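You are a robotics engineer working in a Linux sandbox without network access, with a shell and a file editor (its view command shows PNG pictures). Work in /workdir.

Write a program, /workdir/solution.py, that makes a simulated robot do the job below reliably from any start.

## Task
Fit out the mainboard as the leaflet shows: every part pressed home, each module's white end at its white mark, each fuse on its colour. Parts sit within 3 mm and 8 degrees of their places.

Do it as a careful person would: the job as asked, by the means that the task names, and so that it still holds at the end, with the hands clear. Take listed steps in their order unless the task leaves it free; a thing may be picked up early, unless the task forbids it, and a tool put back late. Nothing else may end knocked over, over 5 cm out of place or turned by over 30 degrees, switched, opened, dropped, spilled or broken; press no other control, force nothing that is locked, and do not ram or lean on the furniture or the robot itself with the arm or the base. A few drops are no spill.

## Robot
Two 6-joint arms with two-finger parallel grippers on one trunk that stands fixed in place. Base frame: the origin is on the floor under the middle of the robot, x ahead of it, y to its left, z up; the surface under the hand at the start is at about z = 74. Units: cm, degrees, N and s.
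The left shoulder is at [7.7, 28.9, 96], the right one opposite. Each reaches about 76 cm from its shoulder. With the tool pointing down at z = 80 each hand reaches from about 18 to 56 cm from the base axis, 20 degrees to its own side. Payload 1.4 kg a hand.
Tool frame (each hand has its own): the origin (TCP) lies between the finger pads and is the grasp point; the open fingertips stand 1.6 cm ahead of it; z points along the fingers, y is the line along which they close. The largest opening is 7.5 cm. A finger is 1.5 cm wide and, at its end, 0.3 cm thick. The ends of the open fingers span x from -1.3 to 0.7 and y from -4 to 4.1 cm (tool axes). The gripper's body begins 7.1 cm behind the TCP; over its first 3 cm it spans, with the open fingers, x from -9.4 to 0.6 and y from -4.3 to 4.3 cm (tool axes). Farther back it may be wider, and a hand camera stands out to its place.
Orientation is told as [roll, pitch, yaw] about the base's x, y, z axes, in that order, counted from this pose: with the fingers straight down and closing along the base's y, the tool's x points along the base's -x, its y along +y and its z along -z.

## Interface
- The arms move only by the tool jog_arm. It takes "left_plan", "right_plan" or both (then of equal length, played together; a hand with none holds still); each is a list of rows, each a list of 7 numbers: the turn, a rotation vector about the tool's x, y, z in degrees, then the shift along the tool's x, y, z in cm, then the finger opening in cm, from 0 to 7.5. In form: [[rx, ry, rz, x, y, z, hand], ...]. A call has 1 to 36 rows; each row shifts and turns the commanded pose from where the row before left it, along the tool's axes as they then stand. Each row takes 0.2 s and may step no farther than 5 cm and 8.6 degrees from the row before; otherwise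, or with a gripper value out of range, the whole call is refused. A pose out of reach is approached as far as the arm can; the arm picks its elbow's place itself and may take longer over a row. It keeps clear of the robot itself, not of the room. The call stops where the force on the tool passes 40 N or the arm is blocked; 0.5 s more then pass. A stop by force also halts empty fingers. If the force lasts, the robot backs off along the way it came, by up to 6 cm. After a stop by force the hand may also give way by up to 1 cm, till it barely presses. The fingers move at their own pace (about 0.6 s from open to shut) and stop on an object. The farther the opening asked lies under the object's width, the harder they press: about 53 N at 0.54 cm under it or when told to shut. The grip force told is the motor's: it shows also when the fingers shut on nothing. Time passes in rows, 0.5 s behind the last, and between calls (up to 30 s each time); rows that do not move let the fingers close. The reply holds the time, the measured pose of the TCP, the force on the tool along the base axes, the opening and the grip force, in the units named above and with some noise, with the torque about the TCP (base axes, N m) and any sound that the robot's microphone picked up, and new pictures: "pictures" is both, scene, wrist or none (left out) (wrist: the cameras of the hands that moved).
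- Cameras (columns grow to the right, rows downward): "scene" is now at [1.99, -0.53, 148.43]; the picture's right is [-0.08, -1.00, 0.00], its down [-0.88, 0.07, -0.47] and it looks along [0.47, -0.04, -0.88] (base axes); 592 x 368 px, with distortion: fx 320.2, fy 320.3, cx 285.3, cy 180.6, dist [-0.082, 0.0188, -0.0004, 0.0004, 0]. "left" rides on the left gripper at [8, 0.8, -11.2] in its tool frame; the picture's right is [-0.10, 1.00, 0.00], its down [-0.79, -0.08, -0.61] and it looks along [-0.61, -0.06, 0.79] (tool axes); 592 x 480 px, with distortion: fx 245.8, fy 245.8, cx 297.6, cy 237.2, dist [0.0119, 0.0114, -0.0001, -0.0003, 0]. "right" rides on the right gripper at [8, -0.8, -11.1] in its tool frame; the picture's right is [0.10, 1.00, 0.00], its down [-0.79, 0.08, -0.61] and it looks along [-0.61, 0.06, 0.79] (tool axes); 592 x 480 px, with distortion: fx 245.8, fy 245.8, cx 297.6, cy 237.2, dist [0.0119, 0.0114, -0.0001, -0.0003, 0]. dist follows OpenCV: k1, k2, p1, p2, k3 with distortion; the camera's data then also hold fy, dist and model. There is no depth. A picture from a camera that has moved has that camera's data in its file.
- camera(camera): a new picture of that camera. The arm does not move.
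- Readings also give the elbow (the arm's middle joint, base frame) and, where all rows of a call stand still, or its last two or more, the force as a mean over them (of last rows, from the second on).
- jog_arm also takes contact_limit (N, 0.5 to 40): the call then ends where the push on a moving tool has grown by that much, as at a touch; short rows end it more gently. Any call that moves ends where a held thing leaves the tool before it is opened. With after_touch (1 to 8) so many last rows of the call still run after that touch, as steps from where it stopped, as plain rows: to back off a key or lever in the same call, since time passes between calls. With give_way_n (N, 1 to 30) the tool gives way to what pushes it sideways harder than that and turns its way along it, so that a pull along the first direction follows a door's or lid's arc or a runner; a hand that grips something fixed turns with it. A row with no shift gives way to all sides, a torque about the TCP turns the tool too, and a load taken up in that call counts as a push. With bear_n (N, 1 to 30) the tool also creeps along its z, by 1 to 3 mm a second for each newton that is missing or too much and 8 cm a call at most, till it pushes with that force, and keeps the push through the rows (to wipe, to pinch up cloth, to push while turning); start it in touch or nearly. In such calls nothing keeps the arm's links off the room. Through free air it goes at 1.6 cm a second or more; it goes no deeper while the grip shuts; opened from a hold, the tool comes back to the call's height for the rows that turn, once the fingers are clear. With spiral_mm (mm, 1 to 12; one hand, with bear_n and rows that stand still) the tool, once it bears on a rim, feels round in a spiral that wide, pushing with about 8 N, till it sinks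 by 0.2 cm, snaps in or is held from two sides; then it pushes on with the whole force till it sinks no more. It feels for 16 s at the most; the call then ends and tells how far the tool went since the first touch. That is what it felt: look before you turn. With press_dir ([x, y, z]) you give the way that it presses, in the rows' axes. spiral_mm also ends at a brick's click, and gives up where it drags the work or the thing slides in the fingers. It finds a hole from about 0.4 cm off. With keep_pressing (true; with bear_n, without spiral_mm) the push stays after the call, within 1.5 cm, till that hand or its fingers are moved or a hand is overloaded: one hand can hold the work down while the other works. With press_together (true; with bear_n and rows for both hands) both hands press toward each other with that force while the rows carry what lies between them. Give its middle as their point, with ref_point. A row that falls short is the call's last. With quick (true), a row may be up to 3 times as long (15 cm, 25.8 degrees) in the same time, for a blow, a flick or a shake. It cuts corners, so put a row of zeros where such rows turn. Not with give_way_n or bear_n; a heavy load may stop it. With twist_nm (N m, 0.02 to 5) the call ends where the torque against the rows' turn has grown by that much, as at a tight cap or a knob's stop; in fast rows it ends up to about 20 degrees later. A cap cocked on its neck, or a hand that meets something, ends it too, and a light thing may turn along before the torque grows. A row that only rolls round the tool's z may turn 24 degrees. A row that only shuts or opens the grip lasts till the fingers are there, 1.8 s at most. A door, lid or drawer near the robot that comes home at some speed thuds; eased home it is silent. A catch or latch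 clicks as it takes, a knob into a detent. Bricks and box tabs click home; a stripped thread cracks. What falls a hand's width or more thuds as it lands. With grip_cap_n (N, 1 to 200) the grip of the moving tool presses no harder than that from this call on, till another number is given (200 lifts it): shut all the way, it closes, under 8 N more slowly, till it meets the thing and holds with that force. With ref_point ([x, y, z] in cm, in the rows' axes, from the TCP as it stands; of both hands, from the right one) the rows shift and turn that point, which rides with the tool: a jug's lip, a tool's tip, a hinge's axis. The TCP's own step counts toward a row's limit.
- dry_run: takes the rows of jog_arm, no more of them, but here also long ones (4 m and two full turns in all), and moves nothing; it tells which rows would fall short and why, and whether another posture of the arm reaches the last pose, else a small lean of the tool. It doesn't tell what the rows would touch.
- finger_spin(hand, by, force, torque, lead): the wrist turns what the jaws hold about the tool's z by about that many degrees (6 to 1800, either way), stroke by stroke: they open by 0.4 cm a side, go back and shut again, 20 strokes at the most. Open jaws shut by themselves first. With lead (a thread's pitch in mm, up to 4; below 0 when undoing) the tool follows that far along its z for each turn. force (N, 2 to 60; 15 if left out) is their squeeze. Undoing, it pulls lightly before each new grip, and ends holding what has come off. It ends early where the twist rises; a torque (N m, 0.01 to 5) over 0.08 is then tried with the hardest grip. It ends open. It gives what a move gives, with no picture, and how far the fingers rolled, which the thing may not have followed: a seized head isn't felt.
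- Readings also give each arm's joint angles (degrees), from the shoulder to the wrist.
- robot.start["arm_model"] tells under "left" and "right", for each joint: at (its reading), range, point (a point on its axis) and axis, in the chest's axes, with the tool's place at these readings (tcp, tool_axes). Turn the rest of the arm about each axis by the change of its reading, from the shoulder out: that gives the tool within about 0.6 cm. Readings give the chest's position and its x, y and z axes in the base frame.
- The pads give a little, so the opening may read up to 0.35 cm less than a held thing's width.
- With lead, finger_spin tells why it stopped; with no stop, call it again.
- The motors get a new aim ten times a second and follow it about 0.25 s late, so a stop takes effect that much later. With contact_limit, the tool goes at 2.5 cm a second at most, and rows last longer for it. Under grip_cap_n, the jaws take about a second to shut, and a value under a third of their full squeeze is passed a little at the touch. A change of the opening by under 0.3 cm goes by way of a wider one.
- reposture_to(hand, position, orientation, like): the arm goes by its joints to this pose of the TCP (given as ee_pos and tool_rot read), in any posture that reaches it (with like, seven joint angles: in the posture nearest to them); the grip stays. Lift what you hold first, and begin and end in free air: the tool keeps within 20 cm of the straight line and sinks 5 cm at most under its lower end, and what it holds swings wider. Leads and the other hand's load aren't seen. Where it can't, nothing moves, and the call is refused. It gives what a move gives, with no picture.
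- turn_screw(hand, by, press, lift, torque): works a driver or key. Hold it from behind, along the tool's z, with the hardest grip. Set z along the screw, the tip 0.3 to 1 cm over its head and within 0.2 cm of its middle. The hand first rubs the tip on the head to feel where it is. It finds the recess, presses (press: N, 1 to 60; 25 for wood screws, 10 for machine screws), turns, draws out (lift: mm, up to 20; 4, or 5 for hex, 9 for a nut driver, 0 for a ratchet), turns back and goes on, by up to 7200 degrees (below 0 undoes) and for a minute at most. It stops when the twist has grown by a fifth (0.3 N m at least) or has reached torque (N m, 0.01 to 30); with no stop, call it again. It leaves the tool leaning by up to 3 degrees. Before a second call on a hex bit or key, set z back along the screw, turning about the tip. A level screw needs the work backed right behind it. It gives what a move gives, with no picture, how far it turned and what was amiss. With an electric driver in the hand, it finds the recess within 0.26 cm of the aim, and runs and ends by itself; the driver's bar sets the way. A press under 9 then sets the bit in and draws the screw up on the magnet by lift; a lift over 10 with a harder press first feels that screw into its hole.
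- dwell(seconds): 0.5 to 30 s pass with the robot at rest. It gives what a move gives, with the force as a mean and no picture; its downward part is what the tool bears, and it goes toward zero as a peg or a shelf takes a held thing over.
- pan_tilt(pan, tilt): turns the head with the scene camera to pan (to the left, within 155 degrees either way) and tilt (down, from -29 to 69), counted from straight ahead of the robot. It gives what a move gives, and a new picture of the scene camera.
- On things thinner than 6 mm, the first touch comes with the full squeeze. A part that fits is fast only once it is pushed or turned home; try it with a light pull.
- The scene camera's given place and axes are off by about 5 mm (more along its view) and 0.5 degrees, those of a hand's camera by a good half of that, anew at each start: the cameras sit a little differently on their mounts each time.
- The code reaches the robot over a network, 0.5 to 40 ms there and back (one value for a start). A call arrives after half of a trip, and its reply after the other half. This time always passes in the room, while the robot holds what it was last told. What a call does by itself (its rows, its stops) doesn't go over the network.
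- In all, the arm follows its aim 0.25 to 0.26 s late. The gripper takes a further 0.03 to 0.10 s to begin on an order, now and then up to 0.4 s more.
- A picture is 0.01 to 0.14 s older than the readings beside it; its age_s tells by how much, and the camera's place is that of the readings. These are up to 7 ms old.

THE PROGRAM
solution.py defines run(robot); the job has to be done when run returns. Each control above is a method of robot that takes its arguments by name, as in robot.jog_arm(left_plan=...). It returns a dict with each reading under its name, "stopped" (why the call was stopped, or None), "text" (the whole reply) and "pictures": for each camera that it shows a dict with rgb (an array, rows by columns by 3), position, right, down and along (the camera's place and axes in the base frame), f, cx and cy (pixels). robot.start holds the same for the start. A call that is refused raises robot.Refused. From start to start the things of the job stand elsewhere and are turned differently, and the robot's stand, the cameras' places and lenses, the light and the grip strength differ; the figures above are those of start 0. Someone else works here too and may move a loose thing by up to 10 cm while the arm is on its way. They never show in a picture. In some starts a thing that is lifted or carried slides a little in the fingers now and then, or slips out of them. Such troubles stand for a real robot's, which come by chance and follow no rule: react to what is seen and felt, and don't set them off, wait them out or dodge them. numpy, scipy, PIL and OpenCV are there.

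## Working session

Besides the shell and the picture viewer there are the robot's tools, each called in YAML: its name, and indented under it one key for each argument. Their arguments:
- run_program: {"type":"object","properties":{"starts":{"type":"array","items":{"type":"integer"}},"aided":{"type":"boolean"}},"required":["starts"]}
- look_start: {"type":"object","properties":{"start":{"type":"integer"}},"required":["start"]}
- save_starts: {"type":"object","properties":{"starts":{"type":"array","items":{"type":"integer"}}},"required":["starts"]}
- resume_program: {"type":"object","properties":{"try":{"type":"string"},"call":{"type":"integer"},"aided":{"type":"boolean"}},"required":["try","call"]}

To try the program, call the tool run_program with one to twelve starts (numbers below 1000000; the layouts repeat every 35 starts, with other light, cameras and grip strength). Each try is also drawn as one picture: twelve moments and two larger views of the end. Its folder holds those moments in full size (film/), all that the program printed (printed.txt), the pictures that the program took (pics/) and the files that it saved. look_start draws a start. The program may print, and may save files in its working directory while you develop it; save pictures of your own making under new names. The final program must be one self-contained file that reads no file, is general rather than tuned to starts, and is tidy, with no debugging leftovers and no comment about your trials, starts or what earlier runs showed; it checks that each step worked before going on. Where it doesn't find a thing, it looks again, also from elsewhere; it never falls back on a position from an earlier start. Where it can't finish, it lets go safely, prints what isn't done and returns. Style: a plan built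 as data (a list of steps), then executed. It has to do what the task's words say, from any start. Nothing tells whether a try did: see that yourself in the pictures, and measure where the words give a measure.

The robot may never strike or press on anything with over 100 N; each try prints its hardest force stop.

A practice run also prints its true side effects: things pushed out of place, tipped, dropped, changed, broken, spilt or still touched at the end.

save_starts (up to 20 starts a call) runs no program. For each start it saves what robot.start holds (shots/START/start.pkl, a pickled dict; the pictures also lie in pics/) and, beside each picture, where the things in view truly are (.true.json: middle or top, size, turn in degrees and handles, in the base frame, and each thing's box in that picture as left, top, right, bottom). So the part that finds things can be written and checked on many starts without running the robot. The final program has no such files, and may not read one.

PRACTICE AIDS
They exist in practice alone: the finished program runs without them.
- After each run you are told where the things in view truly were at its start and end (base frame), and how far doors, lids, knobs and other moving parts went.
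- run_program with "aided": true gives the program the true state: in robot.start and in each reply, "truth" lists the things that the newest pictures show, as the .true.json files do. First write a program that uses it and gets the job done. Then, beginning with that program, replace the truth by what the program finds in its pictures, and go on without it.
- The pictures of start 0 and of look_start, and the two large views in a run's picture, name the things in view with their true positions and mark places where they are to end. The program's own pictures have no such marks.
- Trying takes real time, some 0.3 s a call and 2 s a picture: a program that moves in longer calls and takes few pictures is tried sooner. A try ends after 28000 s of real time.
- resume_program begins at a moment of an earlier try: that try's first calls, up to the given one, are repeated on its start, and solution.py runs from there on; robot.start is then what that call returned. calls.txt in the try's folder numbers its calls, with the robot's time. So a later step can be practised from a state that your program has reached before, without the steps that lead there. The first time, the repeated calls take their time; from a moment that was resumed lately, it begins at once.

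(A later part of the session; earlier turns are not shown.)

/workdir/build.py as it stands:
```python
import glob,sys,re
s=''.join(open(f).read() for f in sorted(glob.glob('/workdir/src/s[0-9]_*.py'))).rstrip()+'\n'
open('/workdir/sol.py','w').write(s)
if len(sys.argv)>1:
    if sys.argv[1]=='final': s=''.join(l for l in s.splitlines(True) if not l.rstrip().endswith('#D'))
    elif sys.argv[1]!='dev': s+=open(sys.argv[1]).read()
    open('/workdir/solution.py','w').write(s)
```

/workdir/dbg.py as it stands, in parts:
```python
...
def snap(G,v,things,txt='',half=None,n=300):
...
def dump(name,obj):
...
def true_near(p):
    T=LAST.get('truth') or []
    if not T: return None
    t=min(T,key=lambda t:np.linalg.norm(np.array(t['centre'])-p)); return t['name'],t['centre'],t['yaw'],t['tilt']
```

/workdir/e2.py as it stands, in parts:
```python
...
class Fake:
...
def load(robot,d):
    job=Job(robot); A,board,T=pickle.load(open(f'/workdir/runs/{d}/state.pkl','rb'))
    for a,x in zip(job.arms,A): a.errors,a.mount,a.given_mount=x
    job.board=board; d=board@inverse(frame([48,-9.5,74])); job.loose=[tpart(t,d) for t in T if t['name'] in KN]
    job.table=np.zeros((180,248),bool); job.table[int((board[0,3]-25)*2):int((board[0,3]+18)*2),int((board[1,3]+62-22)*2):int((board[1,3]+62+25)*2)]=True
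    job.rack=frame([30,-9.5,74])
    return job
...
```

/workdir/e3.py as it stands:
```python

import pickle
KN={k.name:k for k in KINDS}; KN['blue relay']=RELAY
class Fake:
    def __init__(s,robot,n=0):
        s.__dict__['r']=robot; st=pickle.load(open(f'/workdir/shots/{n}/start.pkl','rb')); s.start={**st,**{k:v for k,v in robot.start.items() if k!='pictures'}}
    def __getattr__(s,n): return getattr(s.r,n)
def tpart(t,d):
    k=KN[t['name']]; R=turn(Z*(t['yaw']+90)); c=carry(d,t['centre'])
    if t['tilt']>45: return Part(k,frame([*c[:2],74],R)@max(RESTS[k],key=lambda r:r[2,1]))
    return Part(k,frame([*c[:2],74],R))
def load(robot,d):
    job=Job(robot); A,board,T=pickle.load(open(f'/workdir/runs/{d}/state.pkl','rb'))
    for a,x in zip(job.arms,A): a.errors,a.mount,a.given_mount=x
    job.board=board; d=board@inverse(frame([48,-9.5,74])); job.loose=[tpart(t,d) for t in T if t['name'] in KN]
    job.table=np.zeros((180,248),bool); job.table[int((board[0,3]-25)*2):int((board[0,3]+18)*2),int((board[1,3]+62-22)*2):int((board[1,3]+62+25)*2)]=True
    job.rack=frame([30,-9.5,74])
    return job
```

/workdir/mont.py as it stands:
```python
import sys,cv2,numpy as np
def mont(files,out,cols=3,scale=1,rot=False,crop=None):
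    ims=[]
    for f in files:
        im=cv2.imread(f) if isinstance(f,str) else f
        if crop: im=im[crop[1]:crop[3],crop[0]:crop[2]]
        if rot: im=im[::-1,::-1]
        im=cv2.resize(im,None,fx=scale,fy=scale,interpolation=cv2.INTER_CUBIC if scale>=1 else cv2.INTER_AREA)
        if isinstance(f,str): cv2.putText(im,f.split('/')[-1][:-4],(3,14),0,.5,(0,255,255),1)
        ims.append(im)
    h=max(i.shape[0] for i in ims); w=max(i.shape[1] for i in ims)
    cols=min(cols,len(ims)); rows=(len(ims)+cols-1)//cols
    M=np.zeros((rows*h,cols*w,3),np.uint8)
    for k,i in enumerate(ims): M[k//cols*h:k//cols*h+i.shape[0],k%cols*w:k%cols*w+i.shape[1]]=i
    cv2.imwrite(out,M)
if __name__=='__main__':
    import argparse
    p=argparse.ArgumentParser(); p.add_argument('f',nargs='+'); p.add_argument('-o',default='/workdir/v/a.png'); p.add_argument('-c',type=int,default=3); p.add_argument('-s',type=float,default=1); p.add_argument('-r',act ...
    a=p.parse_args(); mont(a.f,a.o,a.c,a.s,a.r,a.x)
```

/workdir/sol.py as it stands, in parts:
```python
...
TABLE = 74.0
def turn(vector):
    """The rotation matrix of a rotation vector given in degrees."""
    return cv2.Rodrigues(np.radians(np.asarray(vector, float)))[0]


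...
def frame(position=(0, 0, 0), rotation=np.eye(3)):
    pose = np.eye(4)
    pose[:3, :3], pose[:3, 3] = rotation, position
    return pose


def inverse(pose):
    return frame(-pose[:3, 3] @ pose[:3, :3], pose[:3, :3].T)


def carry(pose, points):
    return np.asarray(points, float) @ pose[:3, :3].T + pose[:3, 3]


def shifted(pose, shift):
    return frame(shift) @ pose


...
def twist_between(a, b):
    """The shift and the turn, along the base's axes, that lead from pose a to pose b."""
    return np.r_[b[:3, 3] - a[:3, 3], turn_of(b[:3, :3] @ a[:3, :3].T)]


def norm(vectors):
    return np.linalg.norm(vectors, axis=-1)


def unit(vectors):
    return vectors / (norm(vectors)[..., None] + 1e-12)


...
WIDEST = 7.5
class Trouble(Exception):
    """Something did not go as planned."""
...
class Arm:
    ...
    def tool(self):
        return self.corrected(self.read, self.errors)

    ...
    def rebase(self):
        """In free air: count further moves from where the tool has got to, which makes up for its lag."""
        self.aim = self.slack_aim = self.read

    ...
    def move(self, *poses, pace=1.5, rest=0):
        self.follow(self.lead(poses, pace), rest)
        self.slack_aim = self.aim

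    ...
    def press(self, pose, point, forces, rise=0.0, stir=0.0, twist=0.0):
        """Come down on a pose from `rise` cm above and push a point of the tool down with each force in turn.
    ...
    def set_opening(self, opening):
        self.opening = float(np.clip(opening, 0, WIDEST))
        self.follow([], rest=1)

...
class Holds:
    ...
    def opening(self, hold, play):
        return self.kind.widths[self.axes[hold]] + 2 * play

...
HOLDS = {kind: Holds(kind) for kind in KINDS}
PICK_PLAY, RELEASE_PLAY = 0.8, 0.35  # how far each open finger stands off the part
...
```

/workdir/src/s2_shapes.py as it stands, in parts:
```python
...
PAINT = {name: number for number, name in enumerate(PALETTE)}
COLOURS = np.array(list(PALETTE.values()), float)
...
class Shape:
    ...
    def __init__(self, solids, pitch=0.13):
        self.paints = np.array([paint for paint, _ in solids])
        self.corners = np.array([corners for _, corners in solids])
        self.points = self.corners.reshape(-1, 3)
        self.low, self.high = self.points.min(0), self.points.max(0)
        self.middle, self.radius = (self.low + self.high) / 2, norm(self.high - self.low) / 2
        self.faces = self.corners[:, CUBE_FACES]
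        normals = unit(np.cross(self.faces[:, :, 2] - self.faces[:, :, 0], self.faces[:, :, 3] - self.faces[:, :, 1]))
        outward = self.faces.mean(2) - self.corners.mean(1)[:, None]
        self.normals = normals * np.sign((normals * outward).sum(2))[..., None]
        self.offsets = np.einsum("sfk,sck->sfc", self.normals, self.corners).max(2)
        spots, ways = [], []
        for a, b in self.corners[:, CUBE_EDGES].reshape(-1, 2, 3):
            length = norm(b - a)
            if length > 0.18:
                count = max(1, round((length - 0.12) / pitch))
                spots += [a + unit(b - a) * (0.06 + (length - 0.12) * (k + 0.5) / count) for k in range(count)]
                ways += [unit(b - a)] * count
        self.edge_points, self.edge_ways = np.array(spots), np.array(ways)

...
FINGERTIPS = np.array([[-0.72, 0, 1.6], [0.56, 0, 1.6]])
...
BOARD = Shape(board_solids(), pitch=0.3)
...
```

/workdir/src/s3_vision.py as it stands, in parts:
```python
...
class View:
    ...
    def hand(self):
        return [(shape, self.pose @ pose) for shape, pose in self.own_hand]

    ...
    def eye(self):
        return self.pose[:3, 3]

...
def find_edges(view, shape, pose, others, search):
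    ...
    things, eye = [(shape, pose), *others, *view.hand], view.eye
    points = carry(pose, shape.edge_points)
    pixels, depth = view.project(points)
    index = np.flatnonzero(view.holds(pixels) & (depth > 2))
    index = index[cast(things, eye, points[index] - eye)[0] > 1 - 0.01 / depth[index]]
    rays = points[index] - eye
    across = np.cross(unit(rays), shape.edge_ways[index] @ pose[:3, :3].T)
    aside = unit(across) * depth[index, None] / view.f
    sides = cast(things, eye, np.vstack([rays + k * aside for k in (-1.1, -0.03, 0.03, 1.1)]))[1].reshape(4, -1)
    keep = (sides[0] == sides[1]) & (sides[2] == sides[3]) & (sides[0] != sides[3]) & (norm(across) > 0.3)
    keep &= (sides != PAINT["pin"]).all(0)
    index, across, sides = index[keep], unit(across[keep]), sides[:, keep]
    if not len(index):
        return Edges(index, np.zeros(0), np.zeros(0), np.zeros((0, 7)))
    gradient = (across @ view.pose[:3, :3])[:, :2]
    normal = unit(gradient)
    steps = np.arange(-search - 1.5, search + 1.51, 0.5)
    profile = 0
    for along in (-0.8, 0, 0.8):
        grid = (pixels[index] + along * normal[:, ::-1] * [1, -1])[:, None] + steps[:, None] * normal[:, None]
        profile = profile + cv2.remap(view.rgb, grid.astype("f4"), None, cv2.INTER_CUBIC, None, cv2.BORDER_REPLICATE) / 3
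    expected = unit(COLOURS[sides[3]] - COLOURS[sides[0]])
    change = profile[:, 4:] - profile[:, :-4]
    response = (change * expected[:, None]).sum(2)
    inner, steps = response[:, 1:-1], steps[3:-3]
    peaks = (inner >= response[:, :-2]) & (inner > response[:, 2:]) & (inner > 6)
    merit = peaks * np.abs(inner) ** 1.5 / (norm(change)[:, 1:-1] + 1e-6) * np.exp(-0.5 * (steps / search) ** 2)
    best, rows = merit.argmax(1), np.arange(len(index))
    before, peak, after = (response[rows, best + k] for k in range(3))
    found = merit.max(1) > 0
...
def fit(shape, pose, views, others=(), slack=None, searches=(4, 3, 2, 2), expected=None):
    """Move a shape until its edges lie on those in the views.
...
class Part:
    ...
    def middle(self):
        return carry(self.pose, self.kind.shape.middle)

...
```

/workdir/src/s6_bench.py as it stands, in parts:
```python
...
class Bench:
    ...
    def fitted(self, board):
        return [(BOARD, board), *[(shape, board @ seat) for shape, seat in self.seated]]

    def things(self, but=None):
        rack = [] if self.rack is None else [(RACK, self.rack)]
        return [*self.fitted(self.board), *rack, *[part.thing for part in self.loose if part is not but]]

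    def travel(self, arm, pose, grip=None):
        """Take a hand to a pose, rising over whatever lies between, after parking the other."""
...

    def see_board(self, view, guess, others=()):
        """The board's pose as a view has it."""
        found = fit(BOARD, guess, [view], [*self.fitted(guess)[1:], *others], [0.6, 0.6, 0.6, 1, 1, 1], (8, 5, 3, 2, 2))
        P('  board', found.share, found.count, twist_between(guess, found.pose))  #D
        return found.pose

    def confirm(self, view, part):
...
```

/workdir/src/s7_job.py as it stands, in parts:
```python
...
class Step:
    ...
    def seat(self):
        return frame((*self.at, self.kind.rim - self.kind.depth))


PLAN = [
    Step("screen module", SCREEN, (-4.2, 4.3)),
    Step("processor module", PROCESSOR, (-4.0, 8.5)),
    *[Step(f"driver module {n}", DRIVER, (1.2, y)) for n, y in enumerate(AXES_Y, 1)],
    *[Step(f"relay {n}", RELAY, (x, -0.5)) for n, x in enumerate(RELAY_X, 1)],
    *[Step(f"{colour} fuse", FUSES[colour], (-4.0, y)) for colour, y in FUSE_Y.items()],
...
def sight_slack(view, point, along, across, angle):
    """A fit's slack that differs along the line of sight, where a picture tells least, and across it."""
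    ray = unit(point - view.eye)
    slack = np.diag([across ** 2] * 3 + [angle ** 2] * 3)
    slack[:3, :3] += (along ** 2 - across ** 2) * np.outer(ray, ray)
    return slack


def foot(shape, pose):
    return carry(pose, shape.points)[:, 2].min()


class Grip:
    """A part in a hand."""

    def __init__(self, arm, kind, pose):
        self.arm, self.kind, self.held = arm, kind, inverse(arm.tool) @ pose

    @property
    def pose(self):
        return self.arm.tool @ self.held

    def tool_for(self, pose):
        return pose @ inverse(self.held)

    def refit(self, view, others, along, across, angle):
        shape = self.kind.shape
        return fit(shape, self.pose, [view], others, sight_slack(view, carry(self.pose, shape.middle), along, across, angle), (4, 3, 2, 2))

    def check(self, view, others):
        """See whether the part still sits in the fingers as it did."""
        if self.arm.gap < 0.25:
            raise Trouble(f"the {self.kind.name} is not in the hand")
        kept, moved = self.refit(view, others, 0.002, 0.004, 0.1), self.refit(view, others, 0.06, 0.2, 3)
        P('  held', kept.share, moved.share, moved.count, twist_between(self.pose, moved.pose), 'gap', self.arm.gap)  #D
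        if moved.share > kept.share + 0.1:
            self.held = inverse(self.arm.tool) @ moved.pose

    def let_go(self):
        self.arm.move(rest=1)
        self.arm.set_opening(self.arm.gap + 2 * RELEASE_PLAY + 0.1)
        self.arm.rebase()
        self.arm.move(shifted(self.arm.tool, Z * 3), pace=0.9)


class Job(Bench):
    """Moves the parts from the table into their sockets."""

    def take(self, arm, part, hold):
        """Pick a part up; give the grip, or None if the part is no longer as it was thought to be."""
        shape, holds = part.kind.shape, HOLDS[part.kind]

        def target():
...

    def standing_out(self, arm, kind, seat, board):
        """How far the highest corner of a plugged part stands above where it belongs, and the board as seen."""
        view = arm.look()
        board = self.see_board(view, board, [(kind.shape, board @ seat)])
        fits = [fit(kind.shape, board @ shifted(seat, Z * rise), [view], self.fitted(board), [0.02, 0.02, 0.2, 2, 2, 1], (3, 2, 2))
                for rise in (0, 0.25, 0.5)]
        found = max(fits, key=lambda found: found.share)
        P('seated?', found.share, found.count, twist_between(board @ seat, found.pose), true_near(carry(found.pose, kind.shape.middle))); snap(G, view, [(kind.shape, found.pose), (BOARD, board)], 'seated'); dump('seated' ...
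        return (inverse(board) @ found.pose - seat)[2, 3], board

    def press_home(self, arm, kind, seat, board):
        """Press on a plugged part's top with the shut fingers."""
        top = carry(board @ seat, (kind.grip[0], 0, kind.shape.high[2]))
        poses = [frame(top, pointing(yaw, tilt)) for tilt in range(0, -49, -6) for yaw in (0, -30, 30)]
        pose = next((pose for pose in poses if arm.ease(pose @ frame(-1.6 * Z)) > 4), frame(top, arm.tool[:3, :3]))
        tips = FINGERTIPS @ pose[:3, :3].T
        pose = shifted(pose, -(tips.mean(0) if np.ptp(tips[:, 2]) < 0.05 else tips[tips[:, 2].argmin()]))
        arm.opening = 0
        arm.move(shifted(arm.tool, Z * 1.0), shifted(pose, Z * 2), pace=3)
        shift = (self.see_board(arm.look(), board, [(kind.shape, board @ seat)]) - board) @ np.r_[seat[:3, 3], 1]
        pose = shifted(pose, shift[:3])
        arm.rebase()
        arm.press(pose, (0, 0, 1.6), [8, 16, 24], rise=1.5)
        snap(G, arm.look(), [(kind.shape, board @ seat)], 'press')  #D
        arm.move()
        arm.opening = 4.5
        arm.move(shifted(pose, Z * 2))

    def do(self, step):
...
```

View /workdir/v/a.png

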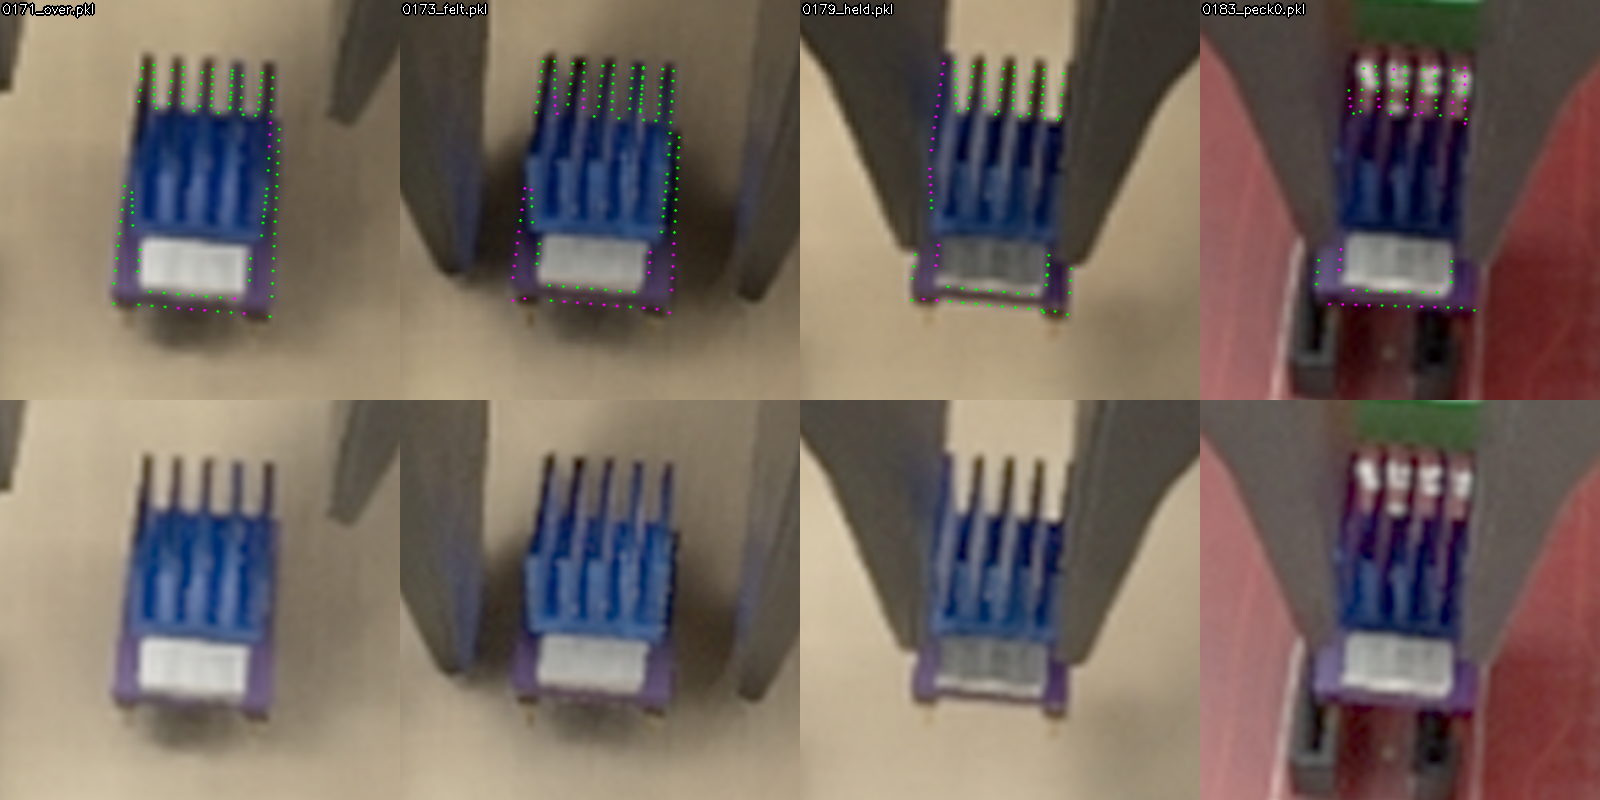

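```bash
cd /workdir; python3 - <<'EOF'
s=open('src/s2_shapes.py').read()
s=s.replace("            if length > 0.18:\n","            if length > 0.09:\n")
open('src/s2_shapes.py','w').write(s)
s=open('src/s3_vision.py').read()
s=s.replace("""for k in (-1.1, -0.03, 0.03, 1.1)]))[1].reshape(4, -1)
    keep = (sides[0] == sides[1]) & (sides[2] == sides[3]) & (sides[0] != sides[3]) & (norm(across) > 0.3)
    keep &= (sides != PAINT["pin"]).all(0)
    index, across, sides = index[keep], unit(across[keep]), sides[:, keep]""","""for k in (-1.2, -0.5, -0.03, 0.03, 0.5, 1.2)]))[1].reshape(6, -1)
    keep = (sides[0] == sides[1]) & (sides[2] != sides[3]) & (sides[4] == sides[5]) & (sides[0] != sides[5])
    keep &= (sides != PAINT["pin"]).all(0) & (norm(across) > 0.3)
    index, across, sides = index[keep], unit(across[keep]), sides[:, keep]""").replace("COLOURS[sides[3]] - COLOURS[sides[0]]","COLOURS[sides[5]] - COLOURS[sides[0]]")
open('src/s3_vision.py','w').write(s)

s=open('src/s7_job.py').read()
a=s.index('class Grip:'); b=s.index('    def standing_out(')
s=s[:a]+'''class Grip:
    """A part in a hand."""

    def __init__(self, arm, kind, axis, pose):
        """`axis` is the part's own axis along which the flat pads hold it square and in their middle."""
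        self.arm, self.kind, self.axis = arm, kind, axis
        held = inverse(arm.tool) @ pose
        way = held[:3, axis] * np.sign(held[1, axis])
        pivot = carry(held, kind.grip)
        self.held = frame(pivot * [1, 0, 1], turn(np.degrees(np.cross(way, Y)))) @ frame(-pivot) @ held

    @property
    def pose(self):
        return self.arm.tool @ self.held

    def tool_for(self, pose):
        return pose @ inverse(self.held)

    def refit(self, view, others, along, across, angle):
        """Fit the part in the hand, letting it slide and pivot between the pads."""
        shape, closing = self.kind.shape, self.arm.tool[:3, 1]
        tightness = np.linalg.inv(sight_slack(view, carry(self.pose, shape.middle), along, across, angle))
        tightness[:3, :3] += np.outer(closing, closing) / 0.04 ** 2
        tightness[3:, 3:] += (np.eye(3) - np.outer(closing, closing)) / 0.4 ** 2
        return fit(shape, self.pose, [view], others, np.linalg.inv(tightness), (4, 3, 2, 2))

    def check(self, view, others):
        """See whether the part still sits in the fingers as it did."""
        if self.arm.gap < 0.25:
            raise Trouble(f"the {self.kind.name} is not in the hand")
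        kept, moved = self.refit(view, others, 0.002, 0.004, 0.1), self.refit(view, others, 0.04, 0.2, 2)
        P('  held', kept.share, moved.share, moved.count, twist_between(self.pose, moved.pose), 'gap', self.arm.gap)  #D
        if moved.share > kept.share + 0.12:
            self.held = inverse(self.arm.tool) @ moved.pose

    def let_go(self):
        self.arm.move(rest=1)
        self.arm.set_opening(self.arm.gap + 2 * RELEASE_PLAY + 0.1)
        self.arm.rebase()
        self.arm.move(shifted(self.arm.tool, Z * 3), pace=0.9, rest=1)


class Job(Bench):
    """Moves the parts from the table into their sockets."""

    def take(self, arm, part, hold):
        """Pick a part up; give the grip, or None if the part is no longer as it was thought to be."""
        shape, holds = part.kind.shape, HOLDS[part.kind]

        def target():
            return part.pose @ holds.tools[hold]

        def tips_at(height):
            return shifted(target(), Z * (height - carry(target(), FINGERTIPS)[:, 2].min()))

        def look(tag):
            view = arm.look()
            found = fit(shape, part.pose, [view], others, sight_slack(view, part.middle, 0.3, 0.3, 1.5), (6, 4, 3, 2, 2))
            P(tag, found.share, found.count, twist_between(part.pose, found.pose), 'foot', foot(shape, found.pose), 'tips over foot', carry(arm.tool, FINGERTIPS)[:, 2].min() - foot(shape, found.pose), 'F', arm.lift, 'off', twist_between(found.pose @ holds.tools[hold], arm.tool)); snap(G, view, [(shape, found.pose)], tag); dump(tag, (part.kind.name, view, arm.tool, arm.gap, found.pose, others))  #D
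            part.pose = found.pose

        arm.opening = min(holds.opening(hold, PICK_PLAY + 0.8), WIDEST)
        self.travel(arm, shifted(target(), Z * 5.5))
        if not self.confirm(arm.look(), part):
            return None
        arm.opening = holds.opening(hold, PICK_PLAY)
        others = self.things(part)
        arm.move(tips_at(carry(part.pose, shape.points)[:, 2].max() + 0.5), pace=1, rest=1)
        look('over')
        arm.rebase()
        tips = carry(target(), FINGERTIPS)[:, 2]
        if tips.min() < foot(shape, part.pose) + 0.25:
            for _ in range(3):
                arm.press(tips_at(foot(shape, part.pose) - 0.1), FINGERTIPS[tips.argmin()], [2, 4], rise=1.5)
                look('felt')
                if norm(twist_between(target(), arm.tool)[:2]) < 0.2:
                    break
                arm.move(tips_at(foot(shape, part.pose) + 1.5), rest=1)
                arm.rebase()
            arm.move(rest=1)
        else:
            arm.move(shifted(target(), Z * 0.1), pace=0.4, rest=1)
            for _ in range(3):
                if twist_between(target(), arm.tool)[2] < 0.15:
                    break
                arm.rebase()
                arm.move(target(), pace=0.3, rest=1)
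            look('ready')  #D
        grip = Grip(arm, part.kind, holds.axes[hold], part.pose)
        self.loose.remove(part)
        arm.set_opening(0)
        arm.rebase()
        arm.move(shifted(arm.tool, Z * 3), pace=1, rest=1)
        view = arm.look()
        found = grip.refit(view, others, 0.15, 0.25, 2)
        P('held', found.share, found.count, twist_between(grip.pose, found.pose), 'gap', arm.gap); snap(G, view, [(shape, found.pose)], 'held'); dump('held', (part.kind.name, view, arm.tool, arm.gap, found.pose, others))  #D
        grip.held = inverse(arm.tool) @ found.pose
        return grip

    def set_down(self, grip, pose):
        """Put a held part on the table."""
        arm, kind = grip.arm, grip.kind
        self.travel(arm, grip.tool_for(shifted(pose, Z * 2)), grip)
        grip.check(arm.look(), self.things())
        arm.press(grip.tool_for(shifted(pose, -Z * 0.3)), carry(grip.held @ inverse(pose), (*carry(pose, kind.shape.middle)[:2], TABLE)), [2, 4], rise=1.5)
        P('set down', arm.lift, twist_between(pose, grip.pose))  #D
        self.loose.append(Part(kind, shifted(pose, (grip.pose - pose)[:3, 3] * [1, 1, 0])))
        grip.let_go()

    def gauge(self, grip, seat, guesses, tag):
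        """The board as seen from here, how far the held part is from its seat, and the line of sight to it."""
        arm, kind = grip.arm, grip.kind
        view = arm.look()
        seen = self.see_board(view, [guess(view) for guess in guesses], [(kind.shape, grip.pose)])
        grip.check(view, self.fitted(seen))
        off = twist_between(seat, inverse(seen) @ grip.pose)
        P(tag, 'off', off, 'F', arm.lift, true_near(carry(grip.pose, kind.shape.middle))); snap(G, view, [(kind.shape, grip.pose), (BOARD, seen)], tag); dump(tag, (kind.name, view, arm.tool, arm.gap, grip.pose, self.fitted(seen), seat))  #D
        return seen, off, unit(carry(grip.pose, kind.shape.middle) - view.eye) @ seen[:3, :3]

    def plug_in(self, grip, seat):
        """Line a held part up over its socket, push it in and let go; `seat` is its pose on the board."""
        arm, kind, bias = grip.arm, grip.kind, np.zeros(6)

        def goal(height):
            return grip.tool_for(board @ frame(seat[:3, 3] + bias[:3] + Z * height, turn(bias[3:]) @ seat[:3, :3]))

        def nearest(off, ray, low, high):
            """The least distance from the socket's axis, between two heights, that the picture allows."""
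            places = off[:3] + np.linspace(-0.3, 0.3, 13)[:, None] * ray
            return np.hypot(norm(places[:, :2]), places[:, 2] - places[:, 2].clip(low, high)).min()

        self.travel(arm, grip.tool_for(self.board @ shifted(seat, Z * (kind.depth + 2))), grip)
        board = self.gauge(grip, seat, [lambda view: self.board], 'high')[0]
        for attempt in range(10):
            arm.press(goal(kind.depth - 0.15), grip.held[:3, 3], np.linspace(0.5, 5, 10), rise=2.2, stir=0.3, twist=1)
            seen, off, ray = self.gauge(grip, seat, [lambda view: board], 'peck')
            if nearest(off, ray, 0, kind.depth + 0.05) < 0.17:
                to_hand = inverse(arm.tool) @ shifted(seen, Z * 0.25)
                arm.press(goal(kind.depth - 0.3), grip.held[:3, 3], [10, 15, 20, 24])
                seen, pushed, its_ray = self.gauge(grip, seat, [lambda view: arm.tool @ to_hand], 'push')
                if nearest(pushed, its_ray, 0, 0.1) < 0.15:
                    break
            if off[2] > kind.depth - 0.35:
                off[:3] += ray * np.clip((kind.depth - off[2]) / ray[2], -0.3, 0.3)
            bias -= off * [0.8, 0.8, 0, 0.6, 0.6, 0.6]
        else:
            raise Trouble(f"the {kind.name} does not enter its socket")
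        arm.press(goal(0), grip.held[:3, 3], [10, 0])
        grip.let_go()
        return board

'''+s[b:]
s=s.replace("self.see_board(view, board, [(kind.shape, board @ seat)])","self.see_board(view, [board], [(kind.shape, board @ seat)])").replace("self.see_board(arm.look(), board, ","self.see_board(arm.look(), [board], ")
open('src/s7_job.py','w').write(s)
s=open('src/s6_bench.py').read()
s=s.replace('''    def see_board(self, view, guess, others=()):
        """The board's pose as a view has it."""
        found = fit(BOARD, guess, [view], [*self.fitted(guess)[1:], *others], [0.6, 0.6, 0.6, 1, 1, 1], (8, 5, 3, 2, 2))
''','''    def see_board(self, view, guesses, others=()):
        """The board's pose as a view has it."""
        guess = guesses[0]
        found = fit(BOARD, guess, [view], [*self.fitted(guess)[1:], *others], [0.6, 0.6, 0.6, 1, 1, 1], (10, 7, 5, 3, 2, 2))
''')
open('src/s6_bench.py','w').write(s)
EOF
cat e3.py > e2.py; cat >> e2.py <<'EOF'
def run(robot):
    robot=Rec(Fake(robot)); job=load(robot,'010_start0')
    for i in (5,4,7,15,14,9,10,11):
        try: job.do(PLAN[i])
        except Trouble as e: P('TROUBLE',e); break
EOF
python3 build.py e2.py; python3 -c "import sol"
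```

```text
(no output)
```

resume_program:
  try: "runs/010_start0"
  call: 33
  aided: true

```text
start 0: the program ran to its end; ended at 411 s after 201 calls; force stops 0; side effects: none; picture: runs/020_start0/film.png
truly, at the start (base frame, cm): processor module middle [52.2, 13.4, 74.7], turned -124.0 degrees; screen module middle [61.5, -5.0, 74.7], turned -133.0 degrees; driver module middle [30.0, 5.6, 75.1], turned -116.0 degrees; driver module middle [32.9, -0.3, 75.1], turned 141.0 degrees; driver module middle [54.1, 5.0, 75.1], turned 29.0 degrees; driver module middle [40.1, 15.0, 75.1], turned 148.0 degrees; driver module middle [59.5, 5.5, 75.1], turned -15.0 degrees; blue relay middle [48.8, -29.7, 75.1], turned 111.0 degrees; blue relay middle [42.5, -31.6, 75.1], turned -102.0 degrees; red fuse middle [24.9, 2.3, 74.2], turned 3.0 degrees; blue fuse middle [35.6, -13.5, 74.2], turned -106.0 degrees; yellow fuse middle [27.3, -1.5, 74.2], turned -25.0 degrees; terminal plug middle [30.4, 9.5, 75.0], turned -19.0 degrees; terminal plug middle [27.1, -28.2, 75.0], turned -34.0 degrees; terminal plug middle [34.9, -18.4, 75.0], turned 13.0 degrees; terminal plug middle [60.0, -16.2, 75.0], turned 12.0 degrees
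truly, at the end (base frame, cm): processor module middle [52.2, 13.4, 74.7], turned -124.0 degrees; screen module middle [61.5, -5.0, 74.7], turned -133.0 degrees; driver module middle [49.2, -13.5, 76.7], turned -90.0 degrees; driver module middle [49.2, -9.5, 76.7], turned -90.0 degrees; driver module middle [54.1, 5.0, 75.1], turned 29.0 degrees; driver module middle [40.1, 15.0, 75.1], turned 148.0 degrees; driver module middle [59.5, 5.5, 75.1], turned -15.0 degrees; blue relay middle [45.7, -10.0, 76.7], turned 90.0 degrees; blue relay middle [42.5, -31.6, 75.1], turned -102.0 degrees; red fuse middle [43.9, -13.9, 76.6], turned 90.0 degrees; blue fuse middle [44.0, -16.2, 76.5], turned 89.0 degrees; yellow fuse middle [27.3, -1.5, 74.2], turned -25.0 degrees; terminal plug middle [53.5, -13.5, 76.6], turned -90.0 degrees; terminal plug middle [53.5, -9.5, 76.6], turned -90.0 degrees; terminal plug middle [34.9, -18.4, 75.0], turned 13.0 degrees; terminal plug middle [60.0, -16.2, 75.0], turned 12.0 degrees
```

```bash
cd /workdir; grep -v -e "  board" -e "  held" runs/020_start0/out.txt | cut -c1-200
```

```text
[0] plan driver module cost 0.32 take 0.18 stops 0
[0] ===== driver module 4 right axis 1 tilt 0.00 [29.78  4.92 75.13] stop None
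[2] confirm 0.82 [-0.17  0.28  0.08  0.23  0.15 -3.26]
[4] over 0.94 132 [-0.27  0.07  0.12  0.11  0.62  0.51] foot 74.19 tips over foot 2.80 F 1.10 off [ 0.37  0.02  1.45  0.18 -0.7  -0.43]
[6] ready 0.94 137 [-0.06  0.04  0.14  0.51  0.08  0.38] foot 74.32 tips over foot 1.27 F -0.20 off [ 0.14 -0.05 -0.09 -0.47 -0.32 -0.78]
[9] held 0.88 112 [ 0.07 -0.05 -0.07  0.25  0.39  0.11] gap 1.21
[11] high off [-0.02  0.68  3.2   0.08 -0.48 -0.17] F -0.80 ('driver module', [49.3, -12.8, 79.7], -90.0, 2)
[13] peck off [-0.2  -0.61  0.04 -0.53  0.87 -0.15] F 4.00 ('driver module', [49.2, -14.1, 76.5], -90.0, 0)
[15] peck off [ 0.11 -0.36  0.29 -0.29  0.03 -0.23] F 5.50 ('driver module', [49.4, -13.8, 76.8], -90.0, 1)
[17] peck off [ 0.24 -0.06  0.86 -0.05 -0.23  0.13] F 6.40 ('driver module', [49.6, -13.6, 77.4], -90.0, 2)
[19] peck off [-0.15 -0.01  0.64  0.19  0.13 -0.13] F 5.90 ('driver module', [49.2, -13.5, 77.1], -90.0, 1)
[21] push off [-0.14 -0.01  0.2   0.23  0.1  -0.1 ] F 20.80 ('driver module', [49.2, -13.5, 76.7], -90.0, 1)
[26] seated? 0.72 119 [ 0.01 -0.01  0.03 -0.79 -0.52  0.94] ('driver module', [49.2, -13.5, 76.7], -90.0, 2)
[26] plan driver module cost 1.23 take 0.11 stops 0
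[26] ===== driver module 3 right axis 0 tilt 0.00 [32.45 -1.08 75.13] stop None
[28] confirm 0.72 [-0.2   0.25  0.11 -0.61  0.38 -2.28]
[30] over 0.91 110 [-0.03 -0.01 -0.04  1.15 -0.68  0.66] foot 74.05 tips over foot 3.36 F 0.10 off [ 0.31  0.18  2.01 -0.8   0.39 -0.84]
[32] ready 0.88 95 [-0.07  0.01  0.1   0.69  0.28  0.62] foot 74.14 tips over foot 1.24 F 0.30 off [ 0.02 -0.06 -0.13 -1.04 -0.46 -0.91]
[35] held 0.81 86 [ 0.07 -0.01  0.08 -0.28 -0.31 -0.3 ] gap 1.23
[37] high off [ 0.1   0.51  3.15  0.52 -0.78  0.16] F -0.60 ('driver module', [49.3, -8.9, 79.7], -90.0, 1)
[39] peck off [-0.22 -0.06  0.85  0.    0.28 -0.21] F 6.60 ('driver module', [49.0, -9.4, 77.4], -90.0, 0)
[41] peck off [-0.   -0.12  0.63 -0.23  0.18  0.23] F 5.90 ('driver module', [49.2, -9.5, 77.2], -90.0, 0)
[43] push off [-0.01 -0.13  0.22 -1.08 -0.19  0.3 ] F 21.80 ('driver module', [49.2, -9.5, 76.7], -90.0, 0)
[48] seated? 0.63 71 [-0.05 -0.03  0.07 -0.92  2.42  0.93] ('driver module', [49.2, -9.5, 76.7], -90.0, 0)
[48] plan relay cost 0.41 take 0.00 stops 0
[48] ===== relay 1 right axis 1 tilt 0.00 [ 47.21 -31.07  75.08] stop None
[50] confirm 0.93 [ -0.09  -0.22  -0.3   -0.43   0.04 178.03]
[52] over 1.00 70 [ 0.06  0.07 -0.28  0.1  -0.41 -0.14] foot 73.41 tips over foot 3.75 F 1.00 off [ 0.25 -0.08  2.86  0.16 -0.27  0.02]
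[54] ready 0.84 59 [ 0.01  0.21 -0.03  0.18 -0.15  0.27] foot 73.38 tips over foot 0.93 F 0.80 off [ 0.02 -0.16  0.03 -0.27  0.1  -0.4 ]
[57] held 0.88 51 [ 0.04  0.01  0.1   0.26 -1.04  0.12] gap 1.84
[59] high off [ 0.42 -0.35  3.31 -0.65 -0.27 -0.14] F 0.50 ('blue relay', [46.0, -10.4, 80.1], 90.0, 2)
[61] peck off [ 0.07  0.01  0.38 -0.15 -0.25 -0.07] F 5.40 ('blue relay', [45.7, -10.0, 77.2], 90.0, 2)
[63] push off [ 0.11  0.01 -0.12 -0.1  -0.33 -0.13] F 19.90 ('blue relay', [45.7, -10.0, 76.7], 90.0, 2)
[68] seated? 0.78 56 [-0.04  0.    0.09 -0.17  1.75  0.12] ('blue relay', [45.7, -10.0, 76.7], 90.0, 1)
[68] plan terminal plug cost 1.15 take 0.03 stops 0
[68] ===== terminal plug 4 right axis 1 tilt -6.00 [30.33  8.81 75.  ] stop None
[70] confirm 0.81 [-0.14  0.28  0.04  0.27  0.14 -1.98]
[72] over 0.93 65 [-0.03 -0.09 -0.03  0.47 -0.34  0.15] foot 74.00 tips over foot 3.40 F 1.00 off [ 0.12  0.34  2.35  0.04 -0.14  0.63]
[74] ready 0.81 57 [ 0.04 -0.05  0.08  0.74 -0.44 -0.81] foot 74.07 tips over foot 1.00 F 0.40 off [ 0.13  0.34 -0.05 -0.49  0.37  0.76]
[77] held 0.89 50 [ 0.02  0.08 -0.07 -0.06  0.13 -0.06] gap 1.99
[79] high off [-0.67  0.01  2.97  0.01  0.83 -0.08] F -0.40 ('terminal plug', [52.8, -13.5, 79.7], -90.0, 2)
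[81] peck off [0.05 0.02 0.44 0.12 0.17 0.  ] F 3.10 ('terminal plug', [53.5, -13.5, 77.2], -90.0, 1)
[83] push off [ 0.04 -0.   -0.13  0.09  0.11 -0.16] F 21.10 ('terminal plug', [53.5, -13.5, 76.6], -90.0, 1)
[88] seated? 0.94 32 [-0.    0.   -0.01  0.02  0.15 -0.06] ('terminal plug', [53.5, -13.5, 76.6], -90.0, 1)
[88] plan terminal plug cost 1.36 take 0.25 stops 0
[88] ===== terminal plug 3 right axis 1 tilt -12.00 [ 25.59 -28.74  75.  ] stop None
[90] confirm 0.71 [-0.44 -0.3   0.02 -0.4   0.3  -1.29]
[92] over 0.99 71 [-0.08  0.18 -0.14  0.39  0.14  0.09] foot 73.87 tips over foot 2.89 F 1.10 off [ 0.25  0.06  1.83 -0.23 -0.6  -0.03]
[94] ready 1.00 72 [ 0.04  0.03 -0.12  0.24  0.04 -0.27] foot 73.74 tips over foot 1.26 F 1.50 off [ 0.08 -0.02  0.2  -0.42 -0.19  0.2 ]
[97] held 1.00 48 [ 0.08  0.12  0.14  0.26 -0.26  0.07] gap 2.00
[99] high off [ 0.06 -0.09  3.7   0.25 -0.83  0.18] F -0.10 ('terminal plug', [53.5, -9.6, 80.4], -90.0, 1)
[101] peck off [ 0.06 -0.01  0.47 -0.32  0.34 -0.34] F 5.90 ('terminal plug', [53.5, -9.5, 77.2], -90.0, 1)
[103] push off [ 0.06 -0.02 -0.12 -0.3   0.3  -0.31] F 20.60 ('terminal plug', [53.5, -9.5, 76.6], -90.0, 1)
[108] seated? 0.80 37 [-0.    0.01  0.42  1.36  0.22  0.31] ('terminal plug', [53.5, -9.5, 76.6], -90.0, 1)
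[108] plan red fuse cost 6.24 take 0.74 stops 252
[108] ===== red fuse left axis 0 tilt 19.19 [24.56  1.82 74.24] stop [31.07  6.14]
[111] confirm 0.94 [-0.24 -0.08 -0.18 -0.06 -0.16 -2.17]
[113] over 0.84 53 [-0.08 -0.02  0.06 -0.03  0.2   0.11] foot 73.87 tips over foot 1.04 F 0.10 off [ 0.35 -0.3   1.02 -0.2  -0.43  0.8 ]
[115] felt 0.52 33 [ 0.03 -0.03 -0.03 -0.01  0.02  0.4 ] foot 73.85 tips over foot 0.12 F 7.50 off [-0.07  0.15  0.09  0.2  -0.01 -0.76]
[119] held 0.89 51 [-0.15  0.07 -0.08  0.08 -0.42 -0.4 ] gap 1.80
[122] set down 6.10 [-0.09 -0.04 -0.24 -0.04 -0.07 -0.06]
[125] plan red fuse cost 2.81 take 0.93 stops 0
[125] ===== red fuse right axis 0 tilt -43.19 [30.66  5.21 74.24] stop None
[128] confirm 0.76 [-0.3   0.31 -0.03  0.08 -0.21 -3.33]
[130] over 0.94 33 [-0.06 -0.08  0.03  0.07  0.08  0.04] foot 73.99 tips over foot 1.35 F 3.70 off [-0.13 -0.02  1.33  0.08  0.08  0.64]
[132] felt 0.97 34 [-0.13 -0.09 -0.08 -0.19  0.27 -0.05] foot 73.92 tips over foot 0.13 F 9.30 off [-0.16  0.03  0.1   0.4   0.28 -0.15]
[136] held 0.49 17 [ 0.04  0.07  0.15  0.09  0.09 -0.02] gap 1.82
[139] high off [ 0.06 -0.09  2.87 -3.67 -0.09 -0.05] F -0.40 ('red fuse', [44.0, -13.8, 79.2], 89.0, 2)
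[141] peck off [ 0.46 -0.05  0.89  4.   -0.25 -0.24] F 6.40 ('red fuse', [44.4, -13.9, 77.2], 89.0, 4)
[143] peck off [ 0.3  -0.28  0.88 -1.18 -0.35 -0.39] F 6.40 ('red fuse', [44.3, -14.1, 77.2], 89.0, 2)
[145] peck off [ 0.02 -0.02  0.67  0.48 -0.14 -0.19] F 4.90 ('red fuse', [44.0, -13.9, 77.0], 89.0, 2)
[147] push off [-0.    0.16  0.26  1.61 -0.31 -0.01] F 16.00 ('red fuse', [44.0, -13.9, 76.5], 89.0, 3)
[149] peck off [ 0.02  0.15  0.7  -0.74 -0.05 -0.12] F 3.30 ('red fuse', [44.0, -13.8, 77.0], 89.0, 4)
[151] push off [-0.    0.12  0.25 -1.34 -0.47  0.6 ] F 19.50 ('red fuse', [44.0, -13.9, 76.5], 90.0, 4)
[156] seated? 1.00 14 [-0.   -0.02  0.09 -1.69  0.03  0.12] ('red fuse', [43.9, -13.9, 76.6], 90.0, 0)
[156] plan blue fuse cost 3.20 take 1.32 stops 0
[156] ===== blue fuse right axis 0 tilt -43.19 [ 34.64 -14.38  74.24] stop None
[158] confirm 0.91 [-0.47  0.07 -0.18 -0.25  0.1  -2.38]
[160] over 0.64 9 [-0.27  0.04 -0.01 -0.04  0.   -0.08] foot 73.80 tips over foot 1.42 F 1.00 off [ 0.51  0.01  1.38  0.67 -1.11  0.52]
[162] felt 0.47 9 [ 0.11 -0.02 -0.09 -0.15  0.29 -0.03] foot 73.72 tips over foot 0.17 F 8.20 off [-0.3   0.05  0.13 -0.08  0.32 -0.32]
[165] felt 0.47 7 [ 0.05 -0.01  0.01  0.06  0.15 -0.  ] foot 73.72 tips over foot 0.21 F 1.80 off [ 0.03 -0.06  0.17 -0.01 -0.18 -0.22]
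[169] held 0.88 29 [ 0.03  0.06  0.15 -0.3   0.14  0.  ] gap 1.82
[171] high off [ 0.28 -0.19  3.36 -4.35 -0.43  0.32] F 0.70 ('blue fuse', [44.2, -16.3, 79.9], 90.0, 3)
[173] peck off [ 0.06  0.02  0.36  3.19  0.83 -0.71] F 4.40 ('blue fuse', [44.1, -16.2, 76.9], 89.0, 3)
[175] push off [-0.01  0.03 -0.05  1.68  0.89 -0.43] F 18.70 ('blue fuse', [44.0, -16.2, 76.5], 89.0, 2)
[180] seated? 0.79 19 [ 0.    0.09  0.59  5.21 -0.26  0.11] ('blue fuse', [44.0, -16.2, 76.5], 89.0, 0)
[180] plan yellow fuse cost 5.42 take 0.13 stops 252
[180] ===== yellow fuse right axis 0 tilt -1.19 [26.81 -2.07 74.24] stop [ 45.86 -27.98]
[183] confirm 0.58 [-0.27  0.01  0.01  0.18 -0.2  -3.03]
[185] over 0.61 43 [-0.12  0.02 -0.54 -0.19 -0.95  0.49] foot 73.48 tips over foot 4.55 F 0.50 off [ 0.4  -0.07  4.51 -0.38  1.16  1.5 ]
[187] felt 0.53 40 [-0.01 -0.01  0.31  0.28 -0.28  0.85] foot 73.79 tips over foot 2.53 F 0.60 off [ 0.23  0.22  2.48 -0.03  0.58  0.21]
[190] felt 0.61 45 [-0.03  0.02 -0.17 -0.46 -0.67 -0.23] foot 73.63 tips over foot 3.52 F 0.70 off [ 0.52  0.33  3.44  1.24 -0.16  0.8 ]
[193] felt 0.61 43 [ 0.05 -0.02  0.26  0.93 -0.37 -0.59] foot 73.87 tips over foot 4.08 F 0.90 off [ 0.61  0.64  4.01  0.66 -1.47  0.75]
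[198] held 0.04 3 [-0.2   0.09  0.11  0.1   0.19  0.02] gap 0.01
[201] TROUBLE the yellow fuse is not in the hand
```

```bash
cd /workdir; sed -n '181,196p' runs/020_start0/log.txt | cut -c1-330; python3 mont.py $(ls runs/020_start0/snap/*.png | awk -F/ '$4>="0088"' | head -48) -c 8 -s 0.7
```

```text
181 r 36 [  30.9     4.93 -172.66   10.58   -0.35    6.39] g5.10 {} -> [30.19, -6.37, 80.4] [6.8, -10.1, 87.9] F [4.8, 3.6, -1.6] g 5.14 0.1 None t 383.8 4.3s []
182 r 19 [  2.66  10.48 -68.54  -6.89  -1.39  -0.08] g5.10 {} -> [27.22, 0.32, 81.25] [-2.9, 0.2, 156.7] F [0.5, 1.8, -0.8] g 5.14 0.1 None t 388.1 2.2s []
183 camera {'camera': 'right'} t None 1.3s
184 r 5 [ 1.32 -0.28  2.43 -0.31  0.54  3.89] g3.50 {} -> [27.16, 0.16, 80.23] [-3.5, 0.2, 156.2] F [0.9, 2.3, 0.5] g 3.51 0.0 None t 389.3 0.6s []
185 camera {'camera': 'right'} t None 0.9s
186 r 9 [-1.02 -0.25  1.58 -0.77  1.37  5.46] g3.50 {} -> [26.95, 0.5, 78.57] [-4.5, 0.5, 155.7] F [-0.8, -0.7, 0.6] g 3.51 0.0 None t 390.4 0.6s []
187 camera {'camera': 'right'} t None 0.7s
188 r 4 [ 2.31  1.15 -0.92  0.33 -1.11 -2.75] g3.50 {} -> [27.47, 0.99, 80.86] [-6.4, 1.6, 156.1] F [0.7, 0.1, -1.6] g 3.51 0.1 None t 392.0 0.8s []
189 r 9 [-3.5  -1.76  0.7  -0.87  2.53  5.62] g3.50 {} -> [27.18, 0.65, 79.38] [-5.9, 1.5, 156.0] F [-0.1, 0.4, 0.7] g 3.51 0.1 None t 392.9 0.5s []
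190 camera {'camera': 'right'} t None 0.7s
191 r 3 [ 1.87  1.85  0.14  0.28 -1.1  -2.27] g3.50 {} -> [27.56, 0.98, 81.15] [-7.1, 2.8, 155.9] F [0.5, 0.1, -0.7] g 3.51 0.1 None t 394.2 0.6s []
192 r 10 [-4.3  -2.22  0.8  -1.13  2.61  6.03] g3.50 {} -> [27.32, 0.89, 80.24] [-7.1, 2.7, 155.2] F [0.9, -0.8, 0.9] g 3.51 0.1 None t 395.1 0.5s []
193 camera {'camera': 'right'} t None 0.7s
194 r 4 [ 2.96  1.03  0.57  0.45 -1.11 -2.69] g3.50 {} -> [27.72, 1.46, 82.68] [-9.5, 3.6, 154.7] F [1.4, 3.0, -1.5] g 3.51 0.1 None t 396.6 0.7s []
195 r 1 [0. 0. 0. 0. 0. 0.] g3.50 {} -> [27.7, 1.46, 82.66] [-9.4, 3.6, 154.7] F [0.4, 0.9, -1.2] g 3.51 0.1 None t 397.4 0.4s []
196 r 1 [0. 0. 0. 0. 0. 0.] g0.00 {} -> [27.69, 1.42, 82.65] [-9.3, 3.6, 154.7] F [0.0, -1.0, -0.9] g 0.01 40.8 None t 398.3 0.4s []
```

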